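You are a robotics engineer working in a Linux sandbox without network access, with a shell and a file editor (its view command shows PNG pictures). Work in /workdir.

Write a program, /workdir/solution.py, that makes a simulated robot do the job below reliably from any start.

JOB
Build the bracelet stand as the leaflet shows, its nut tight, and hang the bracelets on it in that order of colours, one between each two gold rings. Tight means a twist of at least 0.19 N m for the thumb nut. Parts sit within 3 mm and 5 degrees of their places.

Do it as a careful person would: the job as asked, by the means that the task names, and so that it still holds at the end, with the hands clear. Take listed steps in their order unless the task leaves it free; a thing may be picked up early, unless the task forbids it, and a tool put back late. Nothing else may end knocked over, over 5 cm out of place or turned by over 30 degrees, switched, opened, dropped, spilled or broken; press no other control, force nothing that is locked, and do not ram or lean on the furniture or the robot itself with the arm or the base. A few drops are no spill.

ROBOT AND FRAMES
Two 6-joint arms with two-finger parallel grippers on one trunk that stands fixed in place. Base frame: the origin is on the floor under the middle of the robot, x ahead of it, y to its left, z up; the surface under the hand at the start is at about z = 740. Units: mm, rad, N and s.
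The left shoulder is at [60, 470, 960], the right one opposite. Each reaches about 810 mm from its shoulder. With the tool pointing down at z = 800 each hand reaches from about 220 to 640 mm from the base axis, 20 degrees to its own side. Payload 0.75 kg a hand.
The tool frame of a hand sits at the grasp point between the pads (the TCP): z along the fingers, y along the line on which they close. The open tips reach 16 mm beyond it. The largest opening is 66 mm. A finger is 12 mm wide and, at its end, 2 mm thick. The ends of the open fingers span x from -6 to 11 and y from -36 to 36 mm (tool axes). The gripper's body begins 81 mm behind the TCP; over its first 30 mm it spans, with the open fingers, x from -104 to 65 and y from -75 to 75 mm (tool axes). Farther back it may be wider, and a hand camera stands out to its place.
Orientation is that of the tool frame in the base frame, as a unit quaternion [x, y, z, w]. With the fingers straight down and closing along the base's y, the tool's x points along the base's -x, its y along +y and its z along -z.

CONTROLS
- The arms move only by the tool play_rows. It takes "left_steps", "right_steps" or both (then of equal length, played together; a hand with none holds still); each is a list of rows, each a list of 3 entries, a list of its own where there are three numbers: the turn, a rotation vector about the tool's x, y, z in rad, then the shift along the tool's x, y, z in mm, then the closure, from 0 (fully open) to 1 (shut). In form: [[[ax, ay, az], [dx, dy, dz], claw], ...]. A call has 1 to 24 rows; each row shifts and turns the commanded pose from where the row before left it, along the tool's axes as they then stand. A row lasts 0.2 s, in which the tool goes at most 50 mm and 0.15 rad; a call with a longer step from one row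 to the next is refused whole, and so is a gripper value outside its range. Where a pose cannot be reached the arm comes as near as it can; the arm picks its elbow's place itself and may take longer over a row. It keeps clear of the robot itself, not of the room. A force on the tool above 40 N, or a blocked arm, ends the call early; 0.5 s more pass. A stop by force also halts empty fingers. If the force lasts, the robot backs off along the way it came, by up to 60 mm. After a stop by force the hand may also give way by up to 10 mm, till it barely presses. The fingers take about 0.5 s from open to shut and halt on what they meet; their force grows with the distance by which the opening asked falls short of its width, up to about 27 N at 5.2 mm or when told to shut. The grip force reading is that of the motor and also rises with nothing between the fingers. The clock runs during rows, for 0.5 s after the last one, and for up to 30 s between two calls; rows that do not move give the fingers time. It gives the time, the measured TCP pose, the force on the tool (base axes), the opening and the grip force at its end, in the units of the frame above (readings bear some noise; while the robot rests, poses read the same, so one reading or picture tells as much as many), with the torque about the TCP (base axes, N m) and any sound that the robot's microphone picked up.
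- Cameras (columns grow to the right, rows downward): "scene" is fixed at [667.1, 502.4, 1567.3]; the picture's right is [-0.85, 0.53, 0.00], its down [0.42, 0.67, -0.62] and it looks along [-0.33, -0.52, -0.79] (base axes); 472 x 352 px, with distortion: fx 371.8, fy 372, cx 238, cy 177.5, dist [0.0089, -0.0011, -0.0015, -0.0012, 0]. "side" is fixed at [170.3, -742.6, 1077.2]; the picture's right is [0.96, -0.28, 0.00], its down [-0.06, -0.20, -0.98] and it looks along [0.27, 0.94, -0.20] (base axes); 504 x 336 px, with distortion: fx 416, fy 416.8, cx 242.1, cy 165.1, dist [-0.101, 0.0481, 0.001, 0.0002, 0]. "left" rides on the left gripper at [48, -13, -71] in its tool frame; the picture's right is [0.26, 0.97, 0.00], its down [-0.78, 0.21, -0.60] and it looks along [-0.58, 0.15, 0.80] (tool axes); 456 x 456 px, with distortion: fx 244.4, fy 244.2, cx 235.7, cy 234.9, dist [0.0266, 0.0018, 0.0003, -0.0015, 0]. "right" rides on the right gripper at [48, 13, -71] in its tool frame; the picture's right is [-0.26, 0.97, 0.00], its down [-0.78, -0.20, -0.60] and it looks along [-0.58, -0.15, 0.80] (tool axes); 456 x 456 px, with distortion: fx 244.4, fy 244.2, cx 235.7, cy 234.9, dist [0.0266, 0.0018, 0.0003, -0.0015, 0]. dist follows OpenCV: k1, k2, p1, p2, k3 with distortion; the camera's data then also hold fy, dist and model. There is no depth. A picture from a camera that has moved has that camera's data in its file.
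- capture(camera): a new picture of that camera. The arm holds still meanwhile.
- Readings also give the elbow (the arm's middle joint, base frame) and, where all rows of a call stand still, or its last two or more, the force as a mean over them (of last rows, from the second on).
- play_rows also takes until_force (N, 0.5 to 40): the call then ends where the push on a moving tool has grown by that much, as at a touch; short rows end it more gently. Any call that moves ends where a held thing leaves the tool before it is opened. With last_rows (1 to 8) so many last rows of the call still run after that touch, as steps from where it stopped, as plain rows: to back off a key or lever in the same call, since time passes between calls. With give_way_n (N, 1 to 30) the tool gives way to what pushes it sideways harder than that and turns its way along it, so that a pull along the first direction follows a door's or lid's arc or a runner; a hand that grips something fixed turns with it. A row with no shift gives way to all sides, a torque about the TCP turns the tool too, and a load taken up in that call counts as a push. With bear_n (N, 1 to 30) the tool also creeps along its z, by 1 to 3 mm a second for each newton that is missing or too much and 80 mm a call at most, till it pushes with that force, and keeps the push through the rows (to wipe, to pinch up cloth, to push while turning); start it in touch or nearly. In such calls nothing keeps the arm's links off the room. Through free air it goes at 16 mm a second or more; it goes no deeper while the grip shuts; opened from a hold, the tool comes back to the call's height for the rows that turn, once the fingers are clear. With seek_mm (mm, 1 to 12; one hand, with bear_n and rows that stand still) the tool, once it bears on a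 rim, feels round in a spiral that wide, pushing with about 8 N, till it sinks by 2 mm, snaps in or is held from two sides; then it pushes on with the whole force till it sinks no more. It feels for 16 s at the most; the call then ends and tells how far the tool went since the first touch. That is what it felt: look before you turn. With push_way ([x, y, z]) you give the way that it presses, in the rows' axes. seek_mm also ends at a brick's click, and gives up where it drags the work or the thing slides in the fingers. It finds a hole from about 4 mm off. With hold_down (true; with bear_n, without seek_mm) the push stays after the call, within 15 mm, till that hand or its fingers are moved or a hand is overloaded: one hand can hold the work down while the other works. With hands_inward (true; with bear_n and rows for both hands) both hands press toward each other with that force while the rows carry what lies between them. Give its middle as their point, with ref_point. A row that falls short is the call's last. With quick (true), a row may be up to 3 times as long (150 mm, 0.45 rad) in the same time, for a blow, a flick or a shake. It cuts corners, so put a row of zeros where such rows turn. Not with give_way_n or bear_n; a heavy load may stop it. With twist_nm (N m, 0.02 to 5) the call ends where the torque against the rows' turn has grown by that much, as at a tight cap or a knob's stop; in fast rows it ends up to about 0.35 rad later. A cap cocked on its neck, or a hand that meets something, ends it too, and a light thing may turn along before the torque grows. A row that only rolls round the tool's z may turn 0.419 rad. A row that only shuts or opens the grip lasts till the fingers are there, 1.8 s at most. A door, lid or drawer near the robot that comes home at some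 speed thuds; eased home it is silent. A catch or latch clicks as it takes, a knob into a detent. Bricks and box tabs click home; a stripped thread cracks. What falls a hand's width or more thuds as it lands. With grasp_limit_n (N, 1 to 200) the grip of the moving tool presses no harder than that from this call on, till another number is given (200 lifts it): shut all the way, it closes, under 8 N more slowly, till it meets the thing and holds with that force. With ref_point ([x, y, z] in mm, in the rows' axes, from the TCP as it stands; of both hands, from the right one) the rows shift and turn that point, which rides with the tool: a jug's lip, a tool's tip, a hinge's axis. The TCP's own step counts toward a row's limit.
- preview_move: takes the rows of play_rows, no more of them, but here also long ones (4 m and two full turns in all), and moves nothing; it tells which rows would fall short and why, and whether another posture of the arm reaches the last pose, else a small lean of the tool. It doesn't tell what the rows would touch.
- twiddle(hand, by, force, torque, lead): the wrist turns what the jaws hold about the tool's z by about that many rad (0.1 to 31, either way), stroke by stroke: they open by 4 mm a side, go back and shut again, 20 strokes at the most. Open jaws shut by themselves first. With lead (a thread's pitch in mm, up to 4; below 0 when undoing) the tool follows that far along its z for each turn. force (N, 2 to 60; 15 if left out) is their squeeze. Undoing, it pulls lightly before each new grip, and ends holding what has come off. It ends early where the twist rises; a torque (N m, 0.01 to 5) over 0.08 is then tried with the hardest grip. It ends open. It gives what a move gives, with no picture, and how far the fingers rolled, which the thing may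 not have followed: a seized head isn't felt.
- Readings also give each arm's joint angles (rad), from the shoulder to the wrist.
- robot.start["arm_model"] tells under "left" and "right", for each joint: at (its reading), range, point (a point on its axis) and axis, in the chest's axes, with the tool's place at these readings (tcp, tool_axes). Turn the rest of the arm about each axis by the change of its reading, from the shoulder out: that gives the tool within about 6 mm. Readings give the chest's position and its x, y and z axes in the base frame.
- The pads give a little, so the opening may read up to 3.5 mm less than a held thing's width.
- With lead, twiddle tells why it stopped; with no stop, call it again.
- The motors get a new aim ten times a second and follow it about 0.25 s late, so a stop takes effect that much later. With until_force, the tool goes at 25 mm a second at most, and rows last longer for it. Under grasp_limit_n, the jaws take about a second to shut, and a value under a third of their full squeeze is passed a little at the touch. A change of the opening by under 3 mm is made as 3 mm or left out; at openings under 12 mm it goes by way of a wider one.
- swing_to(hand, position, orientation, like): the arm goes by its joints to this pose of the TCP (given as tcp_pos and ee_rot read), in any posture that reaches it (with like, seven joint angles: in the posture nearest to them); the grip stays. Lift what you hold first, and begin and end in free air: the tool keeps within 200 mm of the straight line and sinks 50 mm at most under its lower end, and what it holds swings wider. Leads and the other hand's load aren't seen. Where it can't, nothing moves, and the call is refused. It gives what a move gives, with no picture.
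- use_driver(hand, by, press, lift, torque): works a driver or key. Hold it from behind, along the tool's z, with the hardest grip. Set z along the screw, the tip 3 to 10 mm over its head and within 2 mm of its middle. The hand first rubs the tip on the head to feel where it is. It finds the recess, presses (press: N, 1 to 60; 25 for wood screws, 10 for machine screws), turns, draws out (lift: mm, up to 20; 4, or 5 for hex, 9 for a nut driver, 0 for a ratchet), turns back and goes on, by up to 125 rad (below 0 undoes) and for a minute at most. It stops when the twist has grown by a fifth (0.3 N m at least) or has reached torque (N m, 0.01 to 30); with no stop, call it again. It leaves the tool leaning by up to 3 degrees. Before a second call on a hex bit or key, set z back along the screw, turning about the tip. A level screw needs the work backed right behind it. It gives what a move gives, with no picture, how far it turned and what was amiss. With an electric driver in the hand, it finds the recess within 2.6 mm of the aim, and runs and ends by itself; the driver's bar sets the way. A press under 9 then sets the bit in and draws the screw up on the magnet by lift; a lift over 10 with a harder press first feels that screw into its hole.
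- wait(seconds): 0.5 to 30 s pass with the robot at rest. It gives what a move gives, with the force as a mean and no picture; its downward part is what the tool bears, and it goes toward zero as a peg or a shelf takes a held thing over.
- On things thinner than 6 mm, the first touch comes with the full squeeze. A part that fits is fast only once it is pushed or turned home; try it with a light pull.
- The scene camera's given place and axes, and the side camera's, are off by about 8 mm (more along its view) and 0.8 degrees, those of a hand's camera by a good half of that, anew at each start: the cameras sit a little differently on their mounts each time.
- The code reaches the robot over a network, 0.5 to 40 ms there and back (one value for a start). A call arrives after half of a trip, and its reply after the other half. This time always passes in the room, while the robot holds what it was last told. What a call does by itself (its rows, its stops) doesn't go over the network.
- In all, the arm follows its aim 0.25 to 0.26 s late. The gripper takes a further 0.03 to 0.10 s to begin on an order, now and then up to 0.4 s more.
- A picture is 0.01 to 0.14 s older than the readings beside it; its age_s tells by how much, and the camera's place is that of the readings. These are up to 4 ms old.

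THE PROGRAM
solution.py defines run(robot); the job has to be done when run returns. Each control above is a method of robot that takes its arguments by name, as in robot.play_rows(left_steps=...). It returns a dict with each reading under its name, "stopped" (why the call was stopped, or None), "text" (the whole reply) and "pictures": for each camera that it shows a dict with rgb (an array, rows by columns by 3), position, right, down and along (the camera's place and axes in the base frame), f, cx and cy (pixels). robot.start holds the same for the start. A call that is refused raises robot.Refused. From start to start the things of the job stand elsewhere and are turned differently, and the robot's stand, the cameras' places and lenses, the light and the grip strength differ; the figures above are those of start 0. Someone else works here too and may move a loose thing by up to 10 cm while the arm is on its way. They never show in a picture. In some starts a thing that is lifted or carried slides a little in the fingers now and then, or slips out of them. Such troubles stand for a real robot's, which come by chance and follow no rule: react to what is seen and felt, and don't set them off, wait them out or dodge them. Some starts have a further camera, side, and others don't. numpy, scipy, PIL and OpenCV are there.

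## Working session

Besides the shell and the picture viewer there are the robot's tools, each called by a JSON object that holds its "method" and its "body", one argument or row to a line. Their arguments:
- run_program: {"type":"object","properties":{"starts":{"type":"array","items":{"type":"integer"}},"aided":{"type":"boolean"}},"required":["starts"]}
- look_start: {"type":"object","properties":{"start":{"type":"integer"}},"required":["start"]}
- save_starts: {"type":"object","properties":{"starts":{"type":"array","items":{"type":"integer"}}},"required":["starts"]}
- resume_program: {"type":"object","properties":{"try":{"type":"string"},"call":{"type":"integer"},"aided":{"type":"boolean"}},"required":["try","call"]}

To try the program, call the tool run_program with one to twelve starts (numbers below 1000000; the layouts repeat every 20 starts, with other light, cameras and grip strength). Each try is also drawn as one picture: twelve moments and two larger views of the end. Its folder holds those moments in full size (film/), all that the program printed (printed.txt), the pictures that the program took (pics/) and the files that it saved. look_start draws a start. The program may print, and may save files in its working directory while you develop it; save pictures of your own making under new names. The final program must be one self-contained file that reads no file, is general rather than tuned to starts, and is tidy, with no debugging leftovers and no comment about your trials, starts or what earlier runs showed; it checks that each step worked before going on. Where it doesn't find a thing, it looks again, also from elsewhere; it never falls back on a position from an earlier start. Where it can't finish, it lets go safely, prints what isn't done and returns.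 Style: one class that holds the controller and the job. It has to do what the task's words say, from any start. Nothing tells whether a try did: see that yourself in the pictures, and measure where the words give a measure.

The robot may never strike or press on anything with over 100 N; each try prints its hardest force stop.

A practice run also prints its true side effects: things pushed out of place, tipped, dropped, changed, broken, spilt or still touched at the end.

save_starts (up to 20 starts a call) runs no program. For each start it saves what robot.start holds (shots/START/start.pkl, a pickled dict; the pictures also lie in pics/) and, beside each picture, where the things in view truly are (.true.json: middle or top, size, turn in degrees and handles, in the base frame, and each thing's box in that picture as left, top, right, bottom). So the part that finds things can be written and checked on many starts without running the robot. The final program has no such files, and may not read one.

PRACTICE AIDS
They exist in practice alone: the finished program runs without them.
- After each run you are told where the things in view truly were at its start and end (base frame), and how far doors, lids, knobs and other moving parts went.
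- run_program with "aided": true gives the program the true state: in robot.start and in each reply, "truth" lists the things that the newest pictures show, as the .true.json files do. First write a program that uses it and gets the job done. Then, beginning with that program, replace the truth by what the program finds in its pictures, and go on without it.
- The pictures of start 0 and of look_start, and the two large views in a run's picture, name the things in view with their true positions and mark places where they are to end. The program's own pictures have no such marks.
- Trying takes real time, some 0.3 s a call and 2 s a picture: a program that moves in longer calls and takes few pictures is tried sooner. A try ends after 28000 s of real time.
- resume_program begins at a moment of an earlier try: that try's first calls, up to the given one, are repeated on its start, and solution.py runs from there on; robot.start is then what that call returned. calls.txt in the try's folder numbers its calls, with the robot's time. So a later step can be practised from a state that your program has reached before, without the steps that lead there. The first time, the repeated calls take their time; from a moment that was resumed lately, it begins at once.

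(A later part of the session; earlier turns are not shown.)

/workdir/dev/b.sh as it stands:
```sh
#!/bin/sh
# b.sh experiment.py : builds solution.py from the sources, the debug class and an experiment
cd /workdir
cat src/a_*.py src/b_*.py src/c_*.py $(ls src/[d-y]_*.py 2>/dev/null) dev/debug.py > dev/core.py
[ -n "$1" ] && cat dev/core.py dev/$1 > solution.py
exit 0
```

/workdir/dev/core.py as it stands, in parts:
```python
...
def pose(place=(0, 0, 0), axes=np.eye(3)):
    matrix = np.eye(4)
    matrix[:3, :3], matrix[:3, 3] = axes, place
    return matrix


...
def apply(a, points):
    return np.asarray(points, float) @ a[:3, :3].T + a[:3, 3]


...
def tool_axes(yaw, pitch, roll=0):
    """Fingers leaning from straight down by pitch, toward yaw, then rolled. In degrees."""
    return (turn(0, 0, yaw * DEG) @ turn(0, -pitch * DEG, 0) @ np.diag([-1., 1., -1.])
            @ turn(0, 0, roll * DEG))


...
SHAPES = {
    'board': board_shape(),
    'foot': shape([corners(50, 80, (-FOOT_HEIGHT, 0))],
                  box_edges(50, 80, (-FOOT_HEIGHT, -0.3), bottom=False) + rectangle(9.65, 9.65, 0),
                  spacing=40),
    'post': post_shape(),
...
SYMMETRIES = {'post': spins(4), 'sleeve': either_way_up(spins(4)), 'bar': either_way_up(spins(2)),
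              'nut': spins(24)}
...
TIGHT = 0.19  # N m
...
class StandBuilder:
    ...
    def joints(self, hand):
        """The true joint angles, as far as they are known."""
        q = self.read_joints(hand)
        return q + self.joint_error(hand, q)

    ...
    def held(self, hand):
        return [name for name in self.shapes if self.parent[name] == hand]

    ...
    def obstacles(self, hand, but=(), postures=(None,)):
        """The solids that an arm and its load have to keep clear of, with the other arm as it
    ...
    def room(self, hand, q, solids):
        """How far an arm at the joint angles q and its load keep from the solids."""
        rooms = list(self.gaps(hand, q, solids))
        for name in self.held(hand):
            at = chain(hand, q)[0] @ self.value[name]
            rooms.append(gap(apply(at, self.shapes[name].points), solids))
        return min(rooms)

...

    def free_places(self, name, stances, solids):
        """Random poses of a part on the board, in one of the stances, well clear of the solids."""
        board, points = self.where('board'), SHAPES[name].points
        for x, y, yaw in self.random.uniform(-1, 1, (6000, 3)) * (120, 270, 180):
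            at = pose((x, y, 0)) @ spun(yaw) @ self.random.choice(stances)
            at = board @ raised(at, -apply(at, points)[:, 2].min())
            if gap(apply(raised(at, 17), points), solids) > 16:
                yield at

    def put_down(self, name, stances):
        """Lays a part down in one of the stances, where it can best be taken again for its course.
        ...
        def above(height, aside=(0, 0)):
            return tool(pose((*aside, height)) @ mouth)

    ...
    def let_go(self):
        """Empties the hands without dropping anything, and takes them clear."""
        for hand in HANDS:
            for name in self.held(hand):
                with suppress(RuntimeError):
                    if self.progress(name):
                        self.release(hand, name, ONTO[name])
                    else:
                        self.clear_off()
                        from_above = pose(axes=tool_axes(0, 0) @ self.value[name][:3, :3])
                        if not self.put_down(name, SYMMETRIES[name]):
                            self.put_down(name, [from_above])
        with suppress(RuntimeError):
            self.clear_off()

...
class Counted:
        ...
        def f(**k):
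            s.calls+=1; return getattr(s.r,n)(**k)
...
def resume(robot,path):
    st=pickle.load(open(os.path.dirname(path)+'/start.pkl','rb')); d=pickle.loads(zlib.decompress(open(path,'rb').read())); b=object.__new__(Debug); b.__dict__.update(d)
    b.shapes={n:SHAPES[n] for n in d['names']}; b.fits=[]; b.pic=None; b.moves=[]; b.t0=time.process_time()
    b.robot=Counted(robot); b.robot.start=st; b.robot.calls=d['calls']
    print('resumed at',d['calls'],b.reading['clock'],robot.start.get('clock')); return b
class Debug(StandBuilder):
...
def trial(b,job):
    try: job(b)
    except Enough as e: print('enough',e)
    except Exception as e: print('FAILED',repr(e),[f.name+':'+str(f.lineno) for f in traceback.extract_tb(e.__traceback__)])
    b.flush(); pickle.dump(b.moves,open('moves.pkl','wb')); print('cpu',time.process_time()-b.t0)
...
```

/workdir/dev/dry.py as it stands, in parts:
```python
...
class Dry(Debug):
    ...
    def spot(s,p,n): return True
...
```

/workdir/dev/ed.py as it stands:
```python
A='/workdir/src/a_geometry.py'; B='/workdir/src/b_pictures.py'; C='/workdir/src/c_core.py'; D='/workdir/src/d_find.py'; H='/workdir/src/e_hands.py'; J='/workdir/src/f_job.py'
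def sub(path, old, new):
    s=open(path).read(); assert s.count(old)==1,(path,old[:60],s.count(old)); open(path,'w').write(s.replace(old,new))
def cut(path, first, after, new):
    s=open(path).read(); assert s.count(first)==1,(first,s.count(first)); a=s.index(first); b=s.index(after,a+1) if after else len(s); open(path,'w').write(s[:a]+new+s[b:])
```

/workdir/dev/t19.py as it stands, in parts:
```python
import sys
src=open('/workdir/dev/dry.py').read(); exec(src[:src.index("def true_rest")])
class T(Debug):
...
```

{"method": "run_program", "body": {
  "starts": [241,256,3,6],
  "aided": true
}}

```text
start 241: the program ran to its end; ended at 574 s after 387 calls; force stops 0; side effects: none; picture: runs/070_start241/film.png
truly, at the start (base frame, mm): square post middle [638.0, -175.0, 846.0], turned -90.0 degrees; square sleeve middle [370.0, 42.0, 748.0], turned 132.0 degrees; velvet bar middle [430.0, 35.0, 780.0], turned -90.0 degrees; bead bracelet middle [527.0, 230.0, 792.0], turned -178.0 degrees; bead bracelet middle [527.0, -210.0, 792.0], turned -178.0 degrees; bead bracelet middle [527.0, -110.0, 792.0], turned -178.0 degrees; bead bracelet middle [527.0, 280.0, 792.0], turned -178.0 degrees; bead bracelet middle [527.0, 180.0, 792.0], turned -178.0 degrees; bead bracelet middle [527.0, -160.0, 792.0], turned -178.0 degrees; thumb nut middle [631.0, 245.0, 760.0], turned -30.0 degrees; bracelet board middle [535.0, 35.0, 761.0], turned -90.0 degrees; marble foot middle [595.0, 35.0, 765.0], turned -90.0 degrees
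truly, at the end (base frame, mm): square post middle [595.0, 35.0, 851.0], turned -90.0 degrees; square sleeve middle [595.0, 35.0, 786.0], turned -90.0 degrees; velvet bar middle [595.0, 34.0, 913.0], turned -90.0 degrees; bead bracelet middle [527.0, 231.0, 792.0], turned -90.0 degrees; bead bracelet middle [527.0, -209.0, 792.0], turned -90.0 degrees; bead bracelet middle [527.0, -109.0, 792.0], turned -90.0 degrees; bead bracelet middle [527.0, 281.0, 792.0], turned -90.0 degrees; bead bracelet middle [527.0, 181.0, 792.0], turned -90.0 degrees; bead bracelet middle [527.0, -159.0, 792.0], turned -90.0 degrees; thumb nut middle [631.0, 245.0, 760.0], turned -30.0 degrees; marble foot middle [595.0, 35.0, 765.0], turned -90.0 degrees; bracelet board middle [535.0, 35.0, 761.0], turned -90.0 degrees; bracelet stand leaflet middle [825.0, -4.0, 873.0], turned -84.0 degrees
case 1
Mishap: a place is out of reach.
[ 422.4] TROUBLE bar a place is out of reach ['mount:2009', 'lower:1986', 'bring:1981', 'insert:1944', 'trace:1252', 'reaching:179']
enough bar done
cpu 89.59770999400001

start 256: the program ran to its end; ended at 394 s after 254 calls; force stops 0; side effects: none; picture: runs/070_start256/film.png
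truly, at the start (base frame, mm): square post middle [638.0, -175.0, 846.0], turned -90.0 degrees; square sleeve middle [371.0, 32.0, 748.0], turned 61.0 degrees; velvet bar middle [430.0, 35.0, 780.0], turned -90.0 degrees; bead bracelet middle [527.0, 230.0, 792.0], turned -178.0 degrees; bead bracelet middle [527.0, -210.0, 792.0], turned -178.0 degrees; bead bracelet middle [527.0, -110.0, 792.0], turned -178.0 degrees; bead bracelet middle [527.0, 280.0, 792.0], turned -178.0 degrees; bead bracelet middle [527.0, 180.0, 792.0], turned -178.0 degrees; bead bracelet middle [527.0, -160.0, 792.0], turned -178.0 degrees; thumb nut middle [635.0, 260.0, 760.0], turned 90.0 degrees; bracelet board middle [535.0, 35.0, 761.0], turned -90.0 degrees; marble foot middle [595.0, 35.0, 765.0], turned -90.0 degrees
truly, at the end (base frame, mm): square post middle [597.0, 35.0, 850.0], turned -89.0 degrees; square sleeve middle [597.0, 34.0, 786.0], turned 90.0 degrees; velvet bar middle [597.0, 34.0, 913.0], turned -89.0 degrees; bead bracelet middle [527.0, 231.0, 792.0], turned -90.0 degrees; bead bracelet middle [527.0, -209.0, 792.0], turned -90.0 degrees; bead bracelet middle [527.0, -109.0, 792.0], turned -90.0 degrees; bead bracelet middle [527.0, 281.0, 792.0], turned -90.0 degrees; bead bracelet middle [527.0, 181.0, 792.0], turned -90.0 degrees; bead bracelet middle [527.0, -159.0, 792.0], turned -90.0 degrees; thumb nut middle [635.0, 260.0, 760.0], turned 90.0 degrees; marble foot middle [597.0, 35.0, 765.0], turned -90.0 degrees; bracelet board middle [535.0, 35.0, 761.0], turned -90.0 degrees; bracelet stand leaflet middle [818.0, 26.0, 873.0], turned -94.0 degrees
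case 1
Mishap: a place is out of reach.
[ 251.2] TROUBLE bar a place is out of reach ['mount:2009', 'lower:1986', 'bring:1981', 'insert:1939', 'hover:1919', 'enters:1909', 'move:1266', 'trace:1252', 'reaching:179']
enough bar done
cpu 59.277572569

start 3: the program ran to its end; ended at 464 s after 277 calls; force stops 0; side effects: none; picture: runs/070_start3/film.png
truly, at the start (base frame, mm): square post middle [538.0, -175.0, 846.0], turned -90.0 degrees; square sleeve middle [521.0, 312.0, 760.0], turned 178.0 degrees; velvet bar middle [330.0, 35.0, 780.0], turned -90.0 degrees; bead bracelet middle [427.0, 230.0, 792.0], turned -172.0 degrees; bead bracelet middle [427.0, -210.0, 792.0], turned -172.0 degrees; bead bracelet middle [427.0, -110.0, 792.0], turned -172.0 degrees; bead bracelet middle [427.0, 280.0, 792.0], turned -172.0 degrees; bead bracelet middle [427.0, 180.0, 792.0], turned -172.0 degrees; bead bracelet middle [427.0, -160.0, 792.0], turned -172.0 degrees; thumb nut middle [535.0, 260.0, 760.0], turned 90.0 degrees; bracelet board middle [435.0, 35.0, 761.0], turned -90.0 degrees; marble foot middle [495.0, 35.0, 765.0], turned -90.0 degrees; bracelet stand leaflet middle [712.0, -48.0, 873.0], turned -84.0 degrees
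truly, at the end (base frame, mm): square post middle [497.0, 35.0, 850.0], turned -90.0 degrees; square sleeve middle [497.0, 35.0, 786.0], turned -90.0 degrees; velvet bar middle [497.0, 35.0, 913.0], turned -90.0 degrees; bead bracelet middle [427.0, 231.0, 792.0], turned -90.0 degrees; bead bracelet middle [427.0, -209.0, 792.0], turned -90.0 degrees; bead bracelet middle [427.0, -109.0, 792.0], turned -90.0 degrees; bead bracelet middle [427.0, 281.0, 792.0], turned -90.0 degrees; bead bracelet middle [427.0, 181.0, 792.0], turned -90.0 degrees; bead bracelet middle [427.0, -159.0, 792.0], turned -90.0 degrees; thumb nut middle [535.0, 260.0, 760.0], turned 90.0 degrees; marble foot middle [497.0, 35.0, 765.0], turned -90.0 degrees; bracelet board middle [435.0, 35.0, 761.0], turned -90.0 degrees; bracelet stand leaflet middle [712.0, -48.0, 873.0], turned -84.0 degrees
case 2
Mishap: a place is out of reach.
[ 356.3] TROUBLE bar a place is out of reach ['mount:2009', 'lower:1986', 'bring:1981', 'insert:1939', 'hover:1919', 'enters:1909', 'move:1266', 'trace:1252', 'reaching:179']
enough bar done
cpu 60.736947021

start 6: the program ran to its end; ended at 431 s after 252 calls; force stops 0; side effects: none; picture: runs/070_start6/film.png
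truly, at the start (base frame, mm): square post middle [538.0, -125.0, 846.0], turned -90.0 degrees; square sleeve middle [586.0, -31.0, 755.0], turned -93.0 degrees; velvet bar middle [330.0, 85.0, 780.0], turned -90.0 degrees; bead bracelet middle [427.0, 280.0, 792.0], turned 179.0 degrees; bead bracelet middle [427.0, -160.0, 792.0], turned 179.0 degrees; bead bracelet middle [427.0, -60.0, 792.0], turned 179.0 degrees; bead bracelet middle [427.0, 330.0, 792.0], turned 179.0 degrees; bead bracelet middle [427.0, 230.0, 792.0], turned 179.0 degrees; bead bracelet middle [427.0, -110.0, 792.0], turned 179.0 degrees; thumb nut middle [535.0, 310.0, 760.0], turned 90.0 degrees; bracelet board middle [435.0, 85.0, 761.0], turned -90.0 degrees; marble foot middle [495.0, 85.0, 765.0], turned -90.0 degrees; bracelet stand leaflet middle [719.0, 97.0, 873.0], turned -90.0 degrees
truly, at the end (base frame, mm): square post middle [497.0, 85.0, 850.0], turned -90.0 degrees; square sleeve middle [497.0, 85.0, 786.0], turned -180.0 degrees; velvet bar middle [497.0, 85.0, 913.0], turned -90.0 degrees; bead bracelet middle [427.0, 279.0, 792.0], turned 90.0 degrees; bead bracelet middle [427.0, -161.0, 792.0], turned 90.0 degrees; bead bracelet middle [427.0, -61.0, 792.0], turned 90.0 degrees; bead bracelet middle [427.0, 329.0, 792.0], turned 90.0 degrees; bead bracelet middle [427.0, 229.0, 792.0], turned 90.0 degrees; bead bracelet middle [427.0, -111.0, 792.0], turned 90.0 degrees; thumb nut middle [535.0, 310.0, 760.0], turned 90.0 degrees; marble foot middle [497.0, 85.0, 765.0], turned -90.0 degrees; bracelet board middle [435.0, 85.0, 761.0], turned -90.0 degrees; bracelet stand leaflet middle [719.0, 97.0, 873.0], turned -90.0 degrees
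case 2
Mishap: a place is out of reach.
[ 289.1] TROUBLE bar a place is out of reach ['mount:2009', 'lower:1986', 'bring:1981', 'insert:1939', 'hover:1919', 'enters:1909', 'move:1266', 'trace:1252', 'reaching:179']
enough bar done
cpu 82.563509001
```

```bash
cd /workdir && for s in 241 256 3 6; do echo == $s; sed -n '/PICK bar/,$p' runs/070_start$s/log.txt | grep -v "  pic\|  move" | cut -c1-120; done
```

```text
== 241
[ 351.7] PICK bar left 11.8 [ 1.7  0.  -9.8] [-105.0, 0.0, 28.0, 0.0, 30.0, -0.0]
[ 379.4] TURN bar left 11.8 width 38.9
[ 394.7] OBSERVER [471.7 -17.2 944.9] [ 9.3  3.4 -1.1]
[ 402.6] HELD UP bar [-4.66, -1.43, 206.49, -1.73, -1.97, 0.09]
[ 408.3] HELD UP bar [1.17, 1.91, 210.39, -4.12, 0.07, -1.84]
[ 415.5] HELD UP bar [5.58, -1.39, 212.4, -1.59, -0.43, 0.42]
[ 422.4] FOUND bar [-31.77, 0.42, -0.59, -105.56, -114.04, -51.36] [(2.7, [0.56], [-30.0, 0.0, -4.0], [0.3, 0.6, -0.7]),
[ 422.4] FOUND bar [-31.74, 0.38, -0.65, 123.08, 125.01, 27.36] [(3.26, [0.65], [-32.0, 0.0, -1.0], [0.2, 0.2, -1.0]), (
[ 422.4] HOVER bar [-10.18, 5.75, 193.94, -10.42, -32.57, -3.35] [-0.4 -0. ]
[ 422.4] TROUBLE bar a place is out of reach ['mount:2009', 'lower:1986', 'bring:1981', 'insert:1944', 'trace:1252', 're
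[ 422.4] MARK trouble_bar1 call 312
[ 441.1] FOUND bar [-31.83, 0.42, -0.51, 123.09, 125.02, 27.33] [(3.31, [0.66], [-35.0, 0.0, 6.0], [0.1, 0.2, -1.0]), (3
[ 441.1] FOUND bar [-31.78, 0.42, -0.58, 123.08, 124.99, 27.3] [(3.3, [0.66], [-32.0, 0.0, -1.0], [0.2, 0.1, -1.0]), (3.
[ 441.1] TURN bar left -inf width 38.9
[ 465.5] OVER bar -5.5 22 [ 2.2  9.1 -3.6]
[ 495.9] TURN bar right -inf width 38.9
[ 501.4] OVER bar 9.7 1 [-1.5 -8.9  4.3]
[ 530.1] TURN bar left 13.2 width 38.9
[ 551.1] OBSERVER [473.9 -18.1 945.8] [ 9.4  3.3 -1.1]
[ 557.9] HOVER bar [-0.13, -0.56, 196.88, 0.26, 0.26, -0.25] [-0.4  0. ]
[ 562.8] PECK bar [0.57, 0.19, 185.87, -0.31, 0.97, -0.2]
[ 569.4] SEAT bar [-0.21, 0.09, 156.08, -0.78, 0.28, 0.17]
[ 574.3] LEFT bar [-0.25, 0.04, 155.88, -0.1, 0.35, 0.11]
[ 574.3] MARK bar call 387
== 256
[ 184.4] PICK bar left 10.8 [ 2.7  0.  -9.6] [-105.0, -0.0, 28.0, -0.0, 30.0, 0.0]
[ 213.3] TURN bar left 14.9 width 38.9
[ 225.4] OBSERVER [465.5 -31.6 956.7] [ 8.6  3.1 -4. ]
[ 232.3] ASIDE bar [-7.3, -3.16, 196.96, -0.65, -0.93, -0.55]
[ 236.8] ASIDE bar [-6.58, -3.34, 199.39, -0.41, -0.51, -0.16]
[ 241.3] ASIDE bar [-6.32, -2.36, 198.9, -0.99, -1.92, -0.92]
[ 246.2] HOVER bar [-5.97, -1.59, 200.47, -1.64, -3.83, -2.0] [-0.4 -0. ]
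[ 251.2] FOUND bar [-31.72, 0.28, -4.17, -95.59, -110.28, -63.9] [(2.25, [0.5], [-32.0, 0.0, -3.0], [0.2, 0.7, -0.6]), (
[ 251.2] FOUND bar [-31.62, 0.24, -4.24, 120.67, 125.88, 39.48] [(2.88, [0.59], [-32.0, 0.0, -4.0], [0.3, 0.3, -0.9]), (
[ 251.2] PECK bar [-4.94, 5.9, 200.17, -18.91, -30.53, -11.6]
[ 251.2] NOT IN bar [-4.94, 5.9, 200.17, -18.91, -30.53, -11.6]
[ 251.2] TROUBLE bar a place is out of reach ['mount:2009', 'lower:1986', 'bring:1981', 'insert:1939', 'hover:1919', 'en
[ 251.2] MARK trouble_bar1 call 174
[ 266.8] FOUND bar [-31.68, 0.2, -4.22, 120.54, 125.93, 39.57] [(2.84, [0.59], [-32.0, 0.0, -3.0], [0.3, 0.3, -0.9]), (2
[ 266.8] FOUND bar [-31.64, 0.2, -4.26, 120.54, 125.91, 39.52] [(2.89, [0.6], [-32.0, 0.0, -4.0], [0.3, 0.4, -0.9]), (2.
[ 266.8] TURN bar left -inf width 38.9
[ 283.7] OVER bar -5.3 22 [ 3.5  8.6 -3.6]
[ 310.5] TURN bar right -inf width 38.9
[ 314.5] OVER bar 10.1 1 [ 9.8 -1.9  0.8]
[ 349.4] TURN bar left 14.3 width 38.9
[ 369.6] OBSERVER [501.2 -18.6 967.3] [ 9.   3.3 -2.7]
[ 376.7] HOVER bar [0.27, -0.2, 193.79, 0.24, 0.2, -0.17] [-0.4  0. ]
[ 381.6] PECK bar [-2.31, -0.98, 183.87, 0.44, -0.04, -0.2]
[ 388.1] SEAT bar [-0.31, -0.35, 155.89, -0.44, -0.16, -0.03]
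[ 393.9] LEFT bar [-0.35, -0.49, 156.16, 0.31, -0.25, 0.11]
[ 393.9] MARK bar call 254
== 3
[ 292.2] PICK bar left 13.4 [  0.3  -0.  -10. ] [-105.0, 0.0, 28.0, 0.0, 30.0, 0.0]
[ 318.5] TURN bar left 13.9 width 39.1
[ 330.9] OBSERVER [409.6 -26.8 960. ] [ 8.1  5.1 -2.8]
[ 337.9] ASIDE bar [-5.91, -2.48, 195.97, -0.04, -0.25, -0.56]
[ 342.3] ASIDE bar [-6.5, -2.88, 198.47, -0.66, -0.65, -0.65]
[ 346.8] ASIDE bar [-5.94, -3.05, 195.57, 0.19, 0.13, -0.67]
[ 351.2] HOVER bar [-5.05, -2.12, 199.61, -0.15, -1.19, -0.14] [-0.3 -0. ]
[ 356.3] FOUND bar [-35.12, 0.04, 5.22, -111.01, -113.4, -34.36] [(2.65, [0.55], [-36.0, 0.0, 7.0], [0.0, 0.5, -0.9]), (
[ 356.3] FOUND bar [-35.1, -0.01, 5.23, 126.2, 126.35, 8.43] [(3.15, [0.63], [-35.0, 0.0, 5.0], [0.1, -0.0, -1.0]), (3.1
[ 356.3] PECK bar [-4.9, -0.58, 196.58, -4.98, -29.57, -1.18]
[ 356.3] NOT IN bar [-4.9, -0.58, 196.58, -4.98, -29.57, -1.18]
[ 356.3] TROUBLE bar a place is out of reach ['mount:2009', 'lower:1986', 'bring:1981', 'insert:1939', 'hover:1919', 'en
[ 356.3] MARK trouble_bar1 call 214
[ 372.2] FOUND bar [-35.17, -0.09, 5.12, 126.22, 126.51, 9.24] [(3.09, [0.62], [-35.0, 0.0, 3.0], [0.2, 0.1, -1.0]), (3.
[ 372.2] FOUND bar [-35.13, -0.08, 5.1, 126.05, 126.31, 8.79] [(3.15, [0.63], [-35.0, -0.0, 5.0], [0.1, 0.0, -1.0]), (3.
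[ 372.2] TURN bar left -inf width 39.1
[ 386.8] OVER bar 2.1 1 [-7.   6.7  2.5]
[ 415.0] TURN bar right 6.1 width 38.8
[ 435.6] OBSERVER [405.3  80.8 948.5] [ 9.3 -3.4 -1. ]
[ 443.0] ASIDE bar [-1.3, -0.44, 195.91, -0.01, -179.8, 0.4]
[ 446.8] HOVER bar [0.18, 0.72, 199.2, -0.02, 179.9, 0.68] [-0.4  0. ]
[ 451.8] PECK bar [0.3, 0.17, 187.54, -0.22, -179.93, -0.05]
[ 458.6] SEAT bar [0.0, 0.08, 156.01, -0.07, 179.32, 1.19]
[ 463.4] LEFT bar [-0.3, 0.38, 155.68, -0.7, 179.15, -0.21]
[ 463.4] MARK bar call 277
== 6
[ 222.8] PICK bar left 13.4 [  0.3   0.  -10. ] [-105.0, 0.0, 28.0, 0.0, 30.0, -0.0]
[ 250.1] TURN bar left 13.9 width 38.9
[ 262.9] OBSERVER [372.   31.6 967.1] [ 9.1  3.2 -2.8]
[ 270.8] ASIDE bar [-6.36, -0.44, 195.32, -2.74, -0.12, -1.56]
[ 275.6] ASIDE bar [-5.66, -1.42, 196.08, -0.25, -0.19, -0.6]
[ 280.0] ASIDE bar [-4.81, -2.18, 197.66, -0.35, -0.74, -0.41]
[ 284.2] HOVER bar [-3.05, -2.01, 199.13, -0.08, -0.93, -0.32] [-0.3 -0. ]
[ 289.1] FOUND bar [-34.51, 0.27, 3.78, -109.42, -113.17, -40.22] [(2.44, [0.51], [-33.0, 0.0, 0.0], [0.2, 0.5, -0.8]), 
[ 289.1] FOUND bar [-34.5, 0.18, 3.8, 125.32, 125.23, 13.24] [(2.98, [0.6], [-35.0, 0.0, 4.0], [0.1, 0.1, -1.0]), (2.97,
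[ 289.1] PECK bar [-2.69, -0.7, 197.09, -5.31, -28.94, -1.1]
[ 289.1] NOT IN bar [-2.69, -0.7, 197.09, -5.31, -28.94, -1.1]
[ 289.1] TROUBLE bar a place is out of reach ['mount:2009', 'lower:1986', 'bring:1981', 'insert:1939', 'hover:1919', 'en
[ 289.1] MARK trouble_bar1 call 179
[ 305.2] FOUND bar [-34.62, 0.21, 3.61, 125.02, 124.94, 13.65] [(3.03, [0.61], [-34.0, 0.0, -3.0], [0.3, 0.1, -0.9]), (3
[ 305.2] FOUND bar [-34.48, 0.21, 3.53, 124.96, 124.84, 13.45] [(2.99, [0.6], [-35.0, 0.0, 4.0], [0.1, 0.0, -1.0]), (2.9
[ 305.2] TURN bar left -inf width 38.9
[ 325.0] OVER bar -4.6 28 [ 3.1  8.1 -5. ]
[ 349.7] TURN bar right -inf width 38.9
[ 354.4] OVER bar 13.0 1 [ 8.9 -4.1  2. ]
[ 385.7] TURN bar left 13.3 width 38.9
[ 407.9] OBSERVER [405.2  41.6 977.2] [ 9.3  3.4 -1.4]
[ 414.8] HOVER bar [0.49, -0.57, 196.92, -0.01, -0.04, 0.03] [-0.3  0. ]
[ 419.7] PECK bar [0.4, 0.18, 188.1, 0.03, 0.38, 0.15]
[ 426.3] SEAT bar [0.28, 0.06, 154.99, -0.13, 0.31, 0.02]
[ 431.2] LEFT bar [-0.18, 0.05, 154.89, 0.39, 0.08, -0.02]
[ 431.2] MARK bar call 252
```

```bash
cd /workdir && cat > dev/x_lg.py <<'E'
def run(robot):
    b=resume(robot,'/workdir/runs/070_start256/trouble_bar1.mark'); b.loud=True
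    put=b.put_down
    def p(n,st):
        if len(st)>1: return False
        return put(n,st)
    Debug.put_down=lambda s,n,st:p(n,st)
    trial(b,lambda b:b.let_go())
E
sh dev/b.sh x_lg.py
```

```text
(no output)
```

{"method": "resume_program", "body": {
  "try": "070_start256",
  "call": 174,
  "aided": true
}}

```text
start 256: the program ran to its end; ended at 316 s after 16 calls; force stops 0; side effects: none; picture: runs/071_start256/film.png
truly, at the start (base frame, mm): square post middle [638.0, -175.0, 846.0], turned -90.0 degrees; square sleeve middle [371.0, 32.0, 748.0], turned 61.0 degrees; velvet bar middle [430.0, 35.0, 780.0], turned -90.0 degrees; bead bracelet middle [527.0, 230.0, 792.0], turned -178.0 degrees; bead bracelet middle [527.0, -210.0, 792.0], turned -178.0 degrees; bead bracelet middle [527.0, -110.0, 792.0], turned -178.0 degrees; bead bracelet middle [527.0, 280.0, 792.0], turned -178.0 degrees; bead bracelet middle [527.0, 180.0, 792.0], turned -178.0 degrees; bead bracelet middle [527.0, -160.0, 792.0], turned -178.0 degrees; thumb nut middle [635.0, 260.0, 760.0], turned 90.0 degrees; bracelet board middle [535.0, 35.0, 761.0], turned -90.0 degrees; marble foot middle [595.0, 35.0, 765.0], turned -90.0 degrees
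truly, at the end (base frame, mm): square post middle [600.0, 32.0, 851.0], turned -90.0 degrees; square sleeve middle [598.0, 34.0, 786.0], turned 90.0 degrees; velvet bar middle [468.0, 138.0, 772.0], turned 121.0 degrees; bead bracelet middle [527.0, 231.0, 792.0], turned -90.0 degrees; bead bracelet middle [527.0, -209.0, 792.0], turned -90.0 degrees; bead bracelet middle [527.0, -109.0, 792.0], turned -90.0 degrees; bead bracelet middle [527.0, 281.0, 792.0], turned -90.0 degrees; bead bracelet middle [527.0, 181.0, 792.0], turned -90.0 degrees; bead bracelet middle [527.0, -159.0, 792.0], turned -90.0 degrees; thumb nut middle [635.0, 260.0, 760.0], turned 90.0 degrees
resumed at 174 251.2 258.4
[ 266.8] PUT bar -4.761363081193625 [-71.7  92.6  60.3]
cpu 20.076375668
```

```bash
cd /workdir && cat > /tmp/e3.py <<'E'
exec(open('/workdir/dev/ed.py').read())
sub(J,'''                        from_above = pose(axes=tool_axes(0, 0) @ self.value[name][:3, :3])
                        if not self.put_down(name, SYMMETRIES[name]):
                            self.put_down(name, [from_above])
''','''                        if not self.put_down(name, SYMMETRIES[name]):
                            self.put_down(name, [self.flattest(name)])
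''')
sub(H,'''    def free_places(self, name, stances, solids):''','''    def flattest(self, name):
        """The flattest stance of a held part in which the fingers come from above."""
        stances = [pose(axes=tool_axes(0, pitch) @ self.value[name][:3, :3])
                   for pitch in range(-40, 41)]
        return min(stances, key=lambda at: np.ptp(apply(at, SHAPES[name].points)[:, 2]))

    def free_places(self, name, stances, solids):''')
E
python /tmp/e3.py && sh dev/b.sh x_lg.py
```

```text
(no output)
```

{"method": "resume_program", "body": {
  "try": "070_start256",
  "call": 174,
  "aided": true
}}

```text
start 256: the program ran to its end; ended at 306 s after 16 calls; force stops 0; side effects: none; picture: runs/072_start256/film.png
truly, at the start (base frame, mm): square post middle [638.0, -175.0, 846.0], turned -90.0 degrees; square sleeve middle [371.0, 32.0, 748.0], turned 61.0 degrees; velvet bar middle [430.0, 35.0, 780.0], turned -90.0 degrees; bead bracelet middle [527.0, 230.0, 792.0], turned -178.0 degrees; bead bracelet middle [527.0, -210.0, 792.0], turned -178.0 degrees; bead bracelet middle [527.0, -110.0, 792.0], turned -178.0 degrees; bead bracelet middle [527.0, 280.0, 792.0], turned -178.0 degrees; bead bracelet middle [527.0, 180.0, 792.0], turned -178.0 degrees; bead bracelet middle [527.0, -160.0, 792.0], turned -178.0 degrees; thumb nut middle [635.0, 260.0, 760.0], turned 90.0 degrees; bracelet board middle [535.0, 35.0, 761.0], turned -90.0 degrees; marble foot middle [595.0, 35.0, 765.0], turned -90.0 degrees
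truly, at the end (base frame, mm): square post middle [600.0, 32.0, 851.0], turned -90.0 degrees; square sleeve middle [598.0, 34.0, 786.0], turned 90.0 degrees; velvet bar middle [428.0, 299.0, 772.0], turned 41.0 degrees; bead bracelet middle [527.0, 231.0, 792.0], turned -90.0 degrees; bead bracelet middle [527.0, -209.0, 792.0], turned -90.0 degrees; bead bracelet middle [527.0, -109.0, 792.0], turned -90.0 degrees; bead bracelet middle [527.0, 281.0, 792.0], turned -90.0 degrees; bead bracelet middle [527.0, 181.0, 792.0], turned -90.0 degrees; bead bracelet middle [527.0, -159.0, 792.0], turned -90.0 degrees; thumb nut middle [635.0, 260.0, 760.0], turned 90.0 degrees
resumed at 174 251.2 258.4
[ 266.8] PUT bar -5.502893281635522 [-115.4  269.8   25.1]
cpu 13.182113392
```

```bash
cd /workdir && cat dev/dry.py | head -60; cd v && (timeout 560 python ../dev/dry.py 1 16 5 7 9 0 2 3 4 6 > dry_a.txt 2>&1 & timeout 560 python ../dev/dry.py 8 10 11 12 13 14 15 17 18 19 > dry_b.txt 2>&1; wait); cut -c1-200 dry_a.txt dry_b.txt | tail -50
```

```text
import sys,json,glob
exec(open('/workdir/dev/core.py').read())
def truth(s):
    T={}
    for f in glob.glob(f'/workdir/shots/{s}/**/*.true.json',recursive=True):
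        d=json.load(open(f)); d=d if isinstance(d,list) else d.get('things',d)
        for o in d: T[o['name']]=o
    return T
def true_rest(T,n,B):
    o=T[n]; p=np.array(o['centre'])-B; tilt=o.get('tilt',0)*DEG
    bey=board_edge(*p[:2]); out=np.array([np.sign(p[0]),0,0] if bey==abs(p[0])-140 else [0,np.sign(p[1]),0])
    return pose(p,turn(*np.cross(UP,out)*tilt))@spun(o['yaw'])
class Dry(Debug):
    def __init__(s,start):
        st=pickle.load(open(f'/workdir/shots/{start}/start.pkl','rb')); s.out=[]
        super().__init__(SimpleNamespace(start=st)); s.reading=dict(st); s.TT=truth(start); s.rows=0; s.want={}
        B=np.array(s.TT['bracelet board']['centre']); B[2]=752
        s.add('board',pose(B),spread(1,1),None,SHAPES['board']); s.site=s.where('board')
        for n,p in ON_BOARD.items(): s.add(n,pose(p),spread(1,1),'board',SHAPES[n])
        for n,t in (('sleeve','square sleeve'),('nut','thumb nut')): s.add(n,true_rest(s.TT,t,B),spread(1,1),'board',SHAPES[n])
        for n,y in zip(('blue','red','green','yellow','purple','orange'),SLOTS): s.add(n,y,RACKED,'board',SHAPES[n])
    def mark(s,n): pass
    def say(s,*a):
        if a[0] in SHOW: print('    ',*a)
    def look(s,hand,*names,slack=1): s.picture=None; return {n:True for n in names}
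    def spot(s,p,n): return True
    def take(s,hand,name,way): s.want[hand]=way.width; super().take(hand,name,way)
    def set_opening(s,hand,o,**k): s.opening[hand]=o; s.reading[hand+'_gripper_width']=o or s.want.get(hand,26)-1
    def grip_nut(s,hand,*a):
        s.value['nut'][2,3]=28; s.want[hand]=26; super().grip_nut(hand,*a)
    def follow(s,hand,path,free=True,**o):
        s.rows+=len(path); q=path[-1]*JOINT_SIGNS[hand]; s.reading[hand+'_joint angles']=np.insert(q,2,0)
        s.reading['stopped']='torque grew' if 'twist_nm' in o else None
        if 'twist_nm' in o: raise RuntimeError('torque grew')
    def capture(s,c): pass
    def track(s,*a): pass
    def recover(s,t): raise RuntimeError('dry')
    def T(s,n=None): return ''
    def insert(s,hand,name,tool,mouth): s.move(hand,tool(raised(mouth,4)),tool(raised(mouth,-5)))
SHOW=('TROUBLE','NO OBSERVER','PUT','PICK','TURN','OVER','STROKE')
if __name__=='__main__':
  for st in map(int,sys.argv[1:]):
    b=Dry(st); t=time.process_time(); print('start',st,b.site[:3,3])
    try:
        for h in HANDS: b.park(h)
        b.done.append('board') or b.work() if not os.environ.get("SL") else (b.mount("post"),b.mount("sleeve"))
    except RuntimeError as e: print('  FAILED',e)
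    print('  rows',b.rows,'cpu %.0f'%(time.process_time()-t))
Mishap: dry.
     TROUBLE sleeve dry ['recover:37']
Mishap: dry.
     TROUBLE sleeve dry ['recover:37']
Mishap: dry.
     TROUBLE sleeve dry ['recover:37']
Stopped: dry. Not done: sliding the sleeve down the post, setting the bar on the post, screwing the nut tight, hanging the green bracelet, hanging the yellow bracelet, hanging the blue bracelet, hangi
  rows 249 cpu 5
start 18 [435.  85. 752.]
     PICK post right 6.3 [ 5.2 -5.2 -6.8] [103.0, -210.0, 2.0, 0.0, 0.0, 0.0]
     TURN post right 15.2 width 24
Mishap: Dry.spot() got an unexpected keyword argument 'reach'.
     TROUBLE sleeve Dry.spot() got an unexpected keyword argument 'reach' ['mount:2015', 'lower:1992', 'bring:1975', 'fetch:1894', 'pick_up:1804', 'inspect:1623']
Mishap: dry.
     TROUBLE sleeve dry ['recover:37']
Mishap: dry.
     TROUBLE sleeve dry ['recover:37']
Mishap: dry.
     TROUBLE sleeve dry ['recover:37']
Mishap: dry.
     TROUBLE sleeve dry ['recover:37']
Mishap: dry.
     TROUBLE sleeve dry ['recover:37']
Mishap: dry.
     TROUBLE sleeve dry ['recover:37']
Mishap: dry.
     TROUBLE sleeve dry ['recover:37']
Stopped: dry. Not done: sliding the sleeve down the post, setting the bar on the post, screwing the nut tight, hanging the green bracelet, hanging the yellow bracelet, hanging the blue bracelet, hangi
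  rows 268 cpu 6
start 19 [435.  35. 752.]
     PICK post right 11.6 [ 0.   8.8 -4.7] [103.0, -210.0, 2.0, 0.0, 0.0, 0.0]
     TURN post right 14.4 width 17
Mishap: Dry.spot() got an unexpected keyword argument 'reach'.
     TROUBLE sleeve Dry.spot() got an unexpected keyword argument 'reach' ['mount:2015', 'lower:1992', 'bring:1975', 'fetch:1894', 'pick_up:1804', 'inspect:1623']
Mishap: dry.
     TROUBLE sleeve dry ['recover:37']
Mishap: dry.
     TROUBLE sleeve dry ['recover:37']
Mishap: dry.
     TROUBLE sleeve dry ['recover:37']
Mishap: dry.
     TROUBLE sleeve dry ['recover:37']
Mishap: dry.
     TROUBLE sleeve dry ['recover:37']
Mishap: dry.
     TROUBLE sleeve dry ['recover:37']
Mishap: dry.
     TROUBLE sleeve dry ['recover:37']
Stopped: dry. Not done: sliding the sleeve down the post, setting the bar on the post, screwing the nut tight, hanging the green bracelet, hanging the yellow bracelet, hanging the blue bracelet, hangi
  rows 254 cpu 4
```

```bash
cd /workdir && python - <<'E'
exec(open('/workdir/dev/ed.py').read())
P='/workdir/dev/dry.py'
sub(P,"    def spot(s,p,n): return True\n","""    def spot(s,p,n,**k): return True
    def travel(s,hand,goal):
        solids=s.obstacles(hand); q0=s.joints(hand); super().travel(hand,goal); path=[q0]+list(s.last)
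        r=[s.room(hand,a+(b-a)*t,solids) for a,b in zip(path,path[1:]) for t in (0,.25,.5,.75)]+[s.room(hand,path[-1],solids)]
        r=np.array(r); dip=np.minimum(np.maximum.accumulate(r),np.maximum.accumulate(r[::-1])[::-1])-r
        bad=(dip>3)&(r<12)
        if bad.any(): print('    TIGHT',hand,s.held(hand),round(r[bad].min(),1),'ends',r[0].round(),r[-1].round(),[f.name for f in traceback.extract_stack()][-4:-1])
""")
sub(P,"s.rows+=len(path); q=path","s.last=path; s.rows+=len(path); q=path")
sub(P,"SHOW=('TROUBLE','NO OBSERVER','PUT','PICK','TURN','OVER','STROKE')","SHOW=('TROUBLE','NO OBSERVER','PUT') if os.environ.get('Q') else ('TROUBLE','NO OBSERVER','PUT','PICK','TURN','OVER','STROKE')")
E
cd v && export Q=1 && (timeout 570 python -u ../dev/dry.py 1 16 5 7 9 0 2 3 4 6 > dry_a.txt 2>&1 & timeout 570 python -u ../dev/dry.py 8 10 11 12 13 14 15 17 18 19 > dry_b.txt 2>&1; wait); cut -c1-160 dry_a.txt dry_b.txt | grep -v "dry" | head -80
```

```text
start 1 [535.  35. 752.]
  rows 2296 cpu 52
start 16 [535.  35. 752.]
  rows 2241 cpu 54
start 5 [535.  35. 752.]
  rows 2255 cpu 53
start 7 [485.  85. 752.]
  rows 2195 cpu 57
start 9 [485.  35. 752.]
     PUT sleeve 7.4489872502674075 [-101.4  192.6    8. ]
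  rows 2307 cpu 67
start 0 [435.  35. 752.]
  rows 2221 cpu 64
start 2 [435.  35. 752.]
     PUT sleeve 9.09599541239817 [119.  152.9   8. ]
  rows 2322 cpu 76
start 3 [435.  35. 752.]
  rows 2202 cpu 66
start 4 [435.  35. 752.]
     PUT sleeve 7.348461719077372 [-101.4  192.6    8. ]
  rows 2313 cpu 71
start 6 [435.  85. 752.]
start 8 [435.  35. 752.]
  rows 2186 cpu 58
start 10 [435.  35. 752.]
     PUT sleeve 8.830896958837785 [-101.9 -238.9    8. ]
  rows 2316 cpu 74
start 11 [435.  35. 752.]
  rows 2219 cpu 65
start 12 [435.  35. 752.]
  rows 2217 cpu 66
start 13 [435.  35. 752.]
  rows 2197 cpu 64
start 14 [435.  35. 752.]
  rows 2204 cpu 65
start 15 [435.  35. 752.]
  rows 2190 cpu 66
start 17 [435.  35. 752.]
  rows 2214 cpu 65
start 18 [435.  85. 752.]
```

```bash
cd /workdir && python dev/final.py && awk 'length>100' solution.py; cp solution.py v/final_073.py; rm -rf v/src_073; cp -r src v/src_073; rm -rf runs/070_*/pics runs/070_*/p[0-9]*.pkl runs/070_*/o*.jpg runs/068_*/pics runs/069_*/pics; du -sh runs; df -h /workdir | tail -1
```

```text
unused {'run', '_', '__init__'}
undefined {'StandBuilder', 'refusal', 'trouble'}
no such attribute set()
2283 lines
1.4G	runs
/dev/vda        252G  3.2G   78G   4% /
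```

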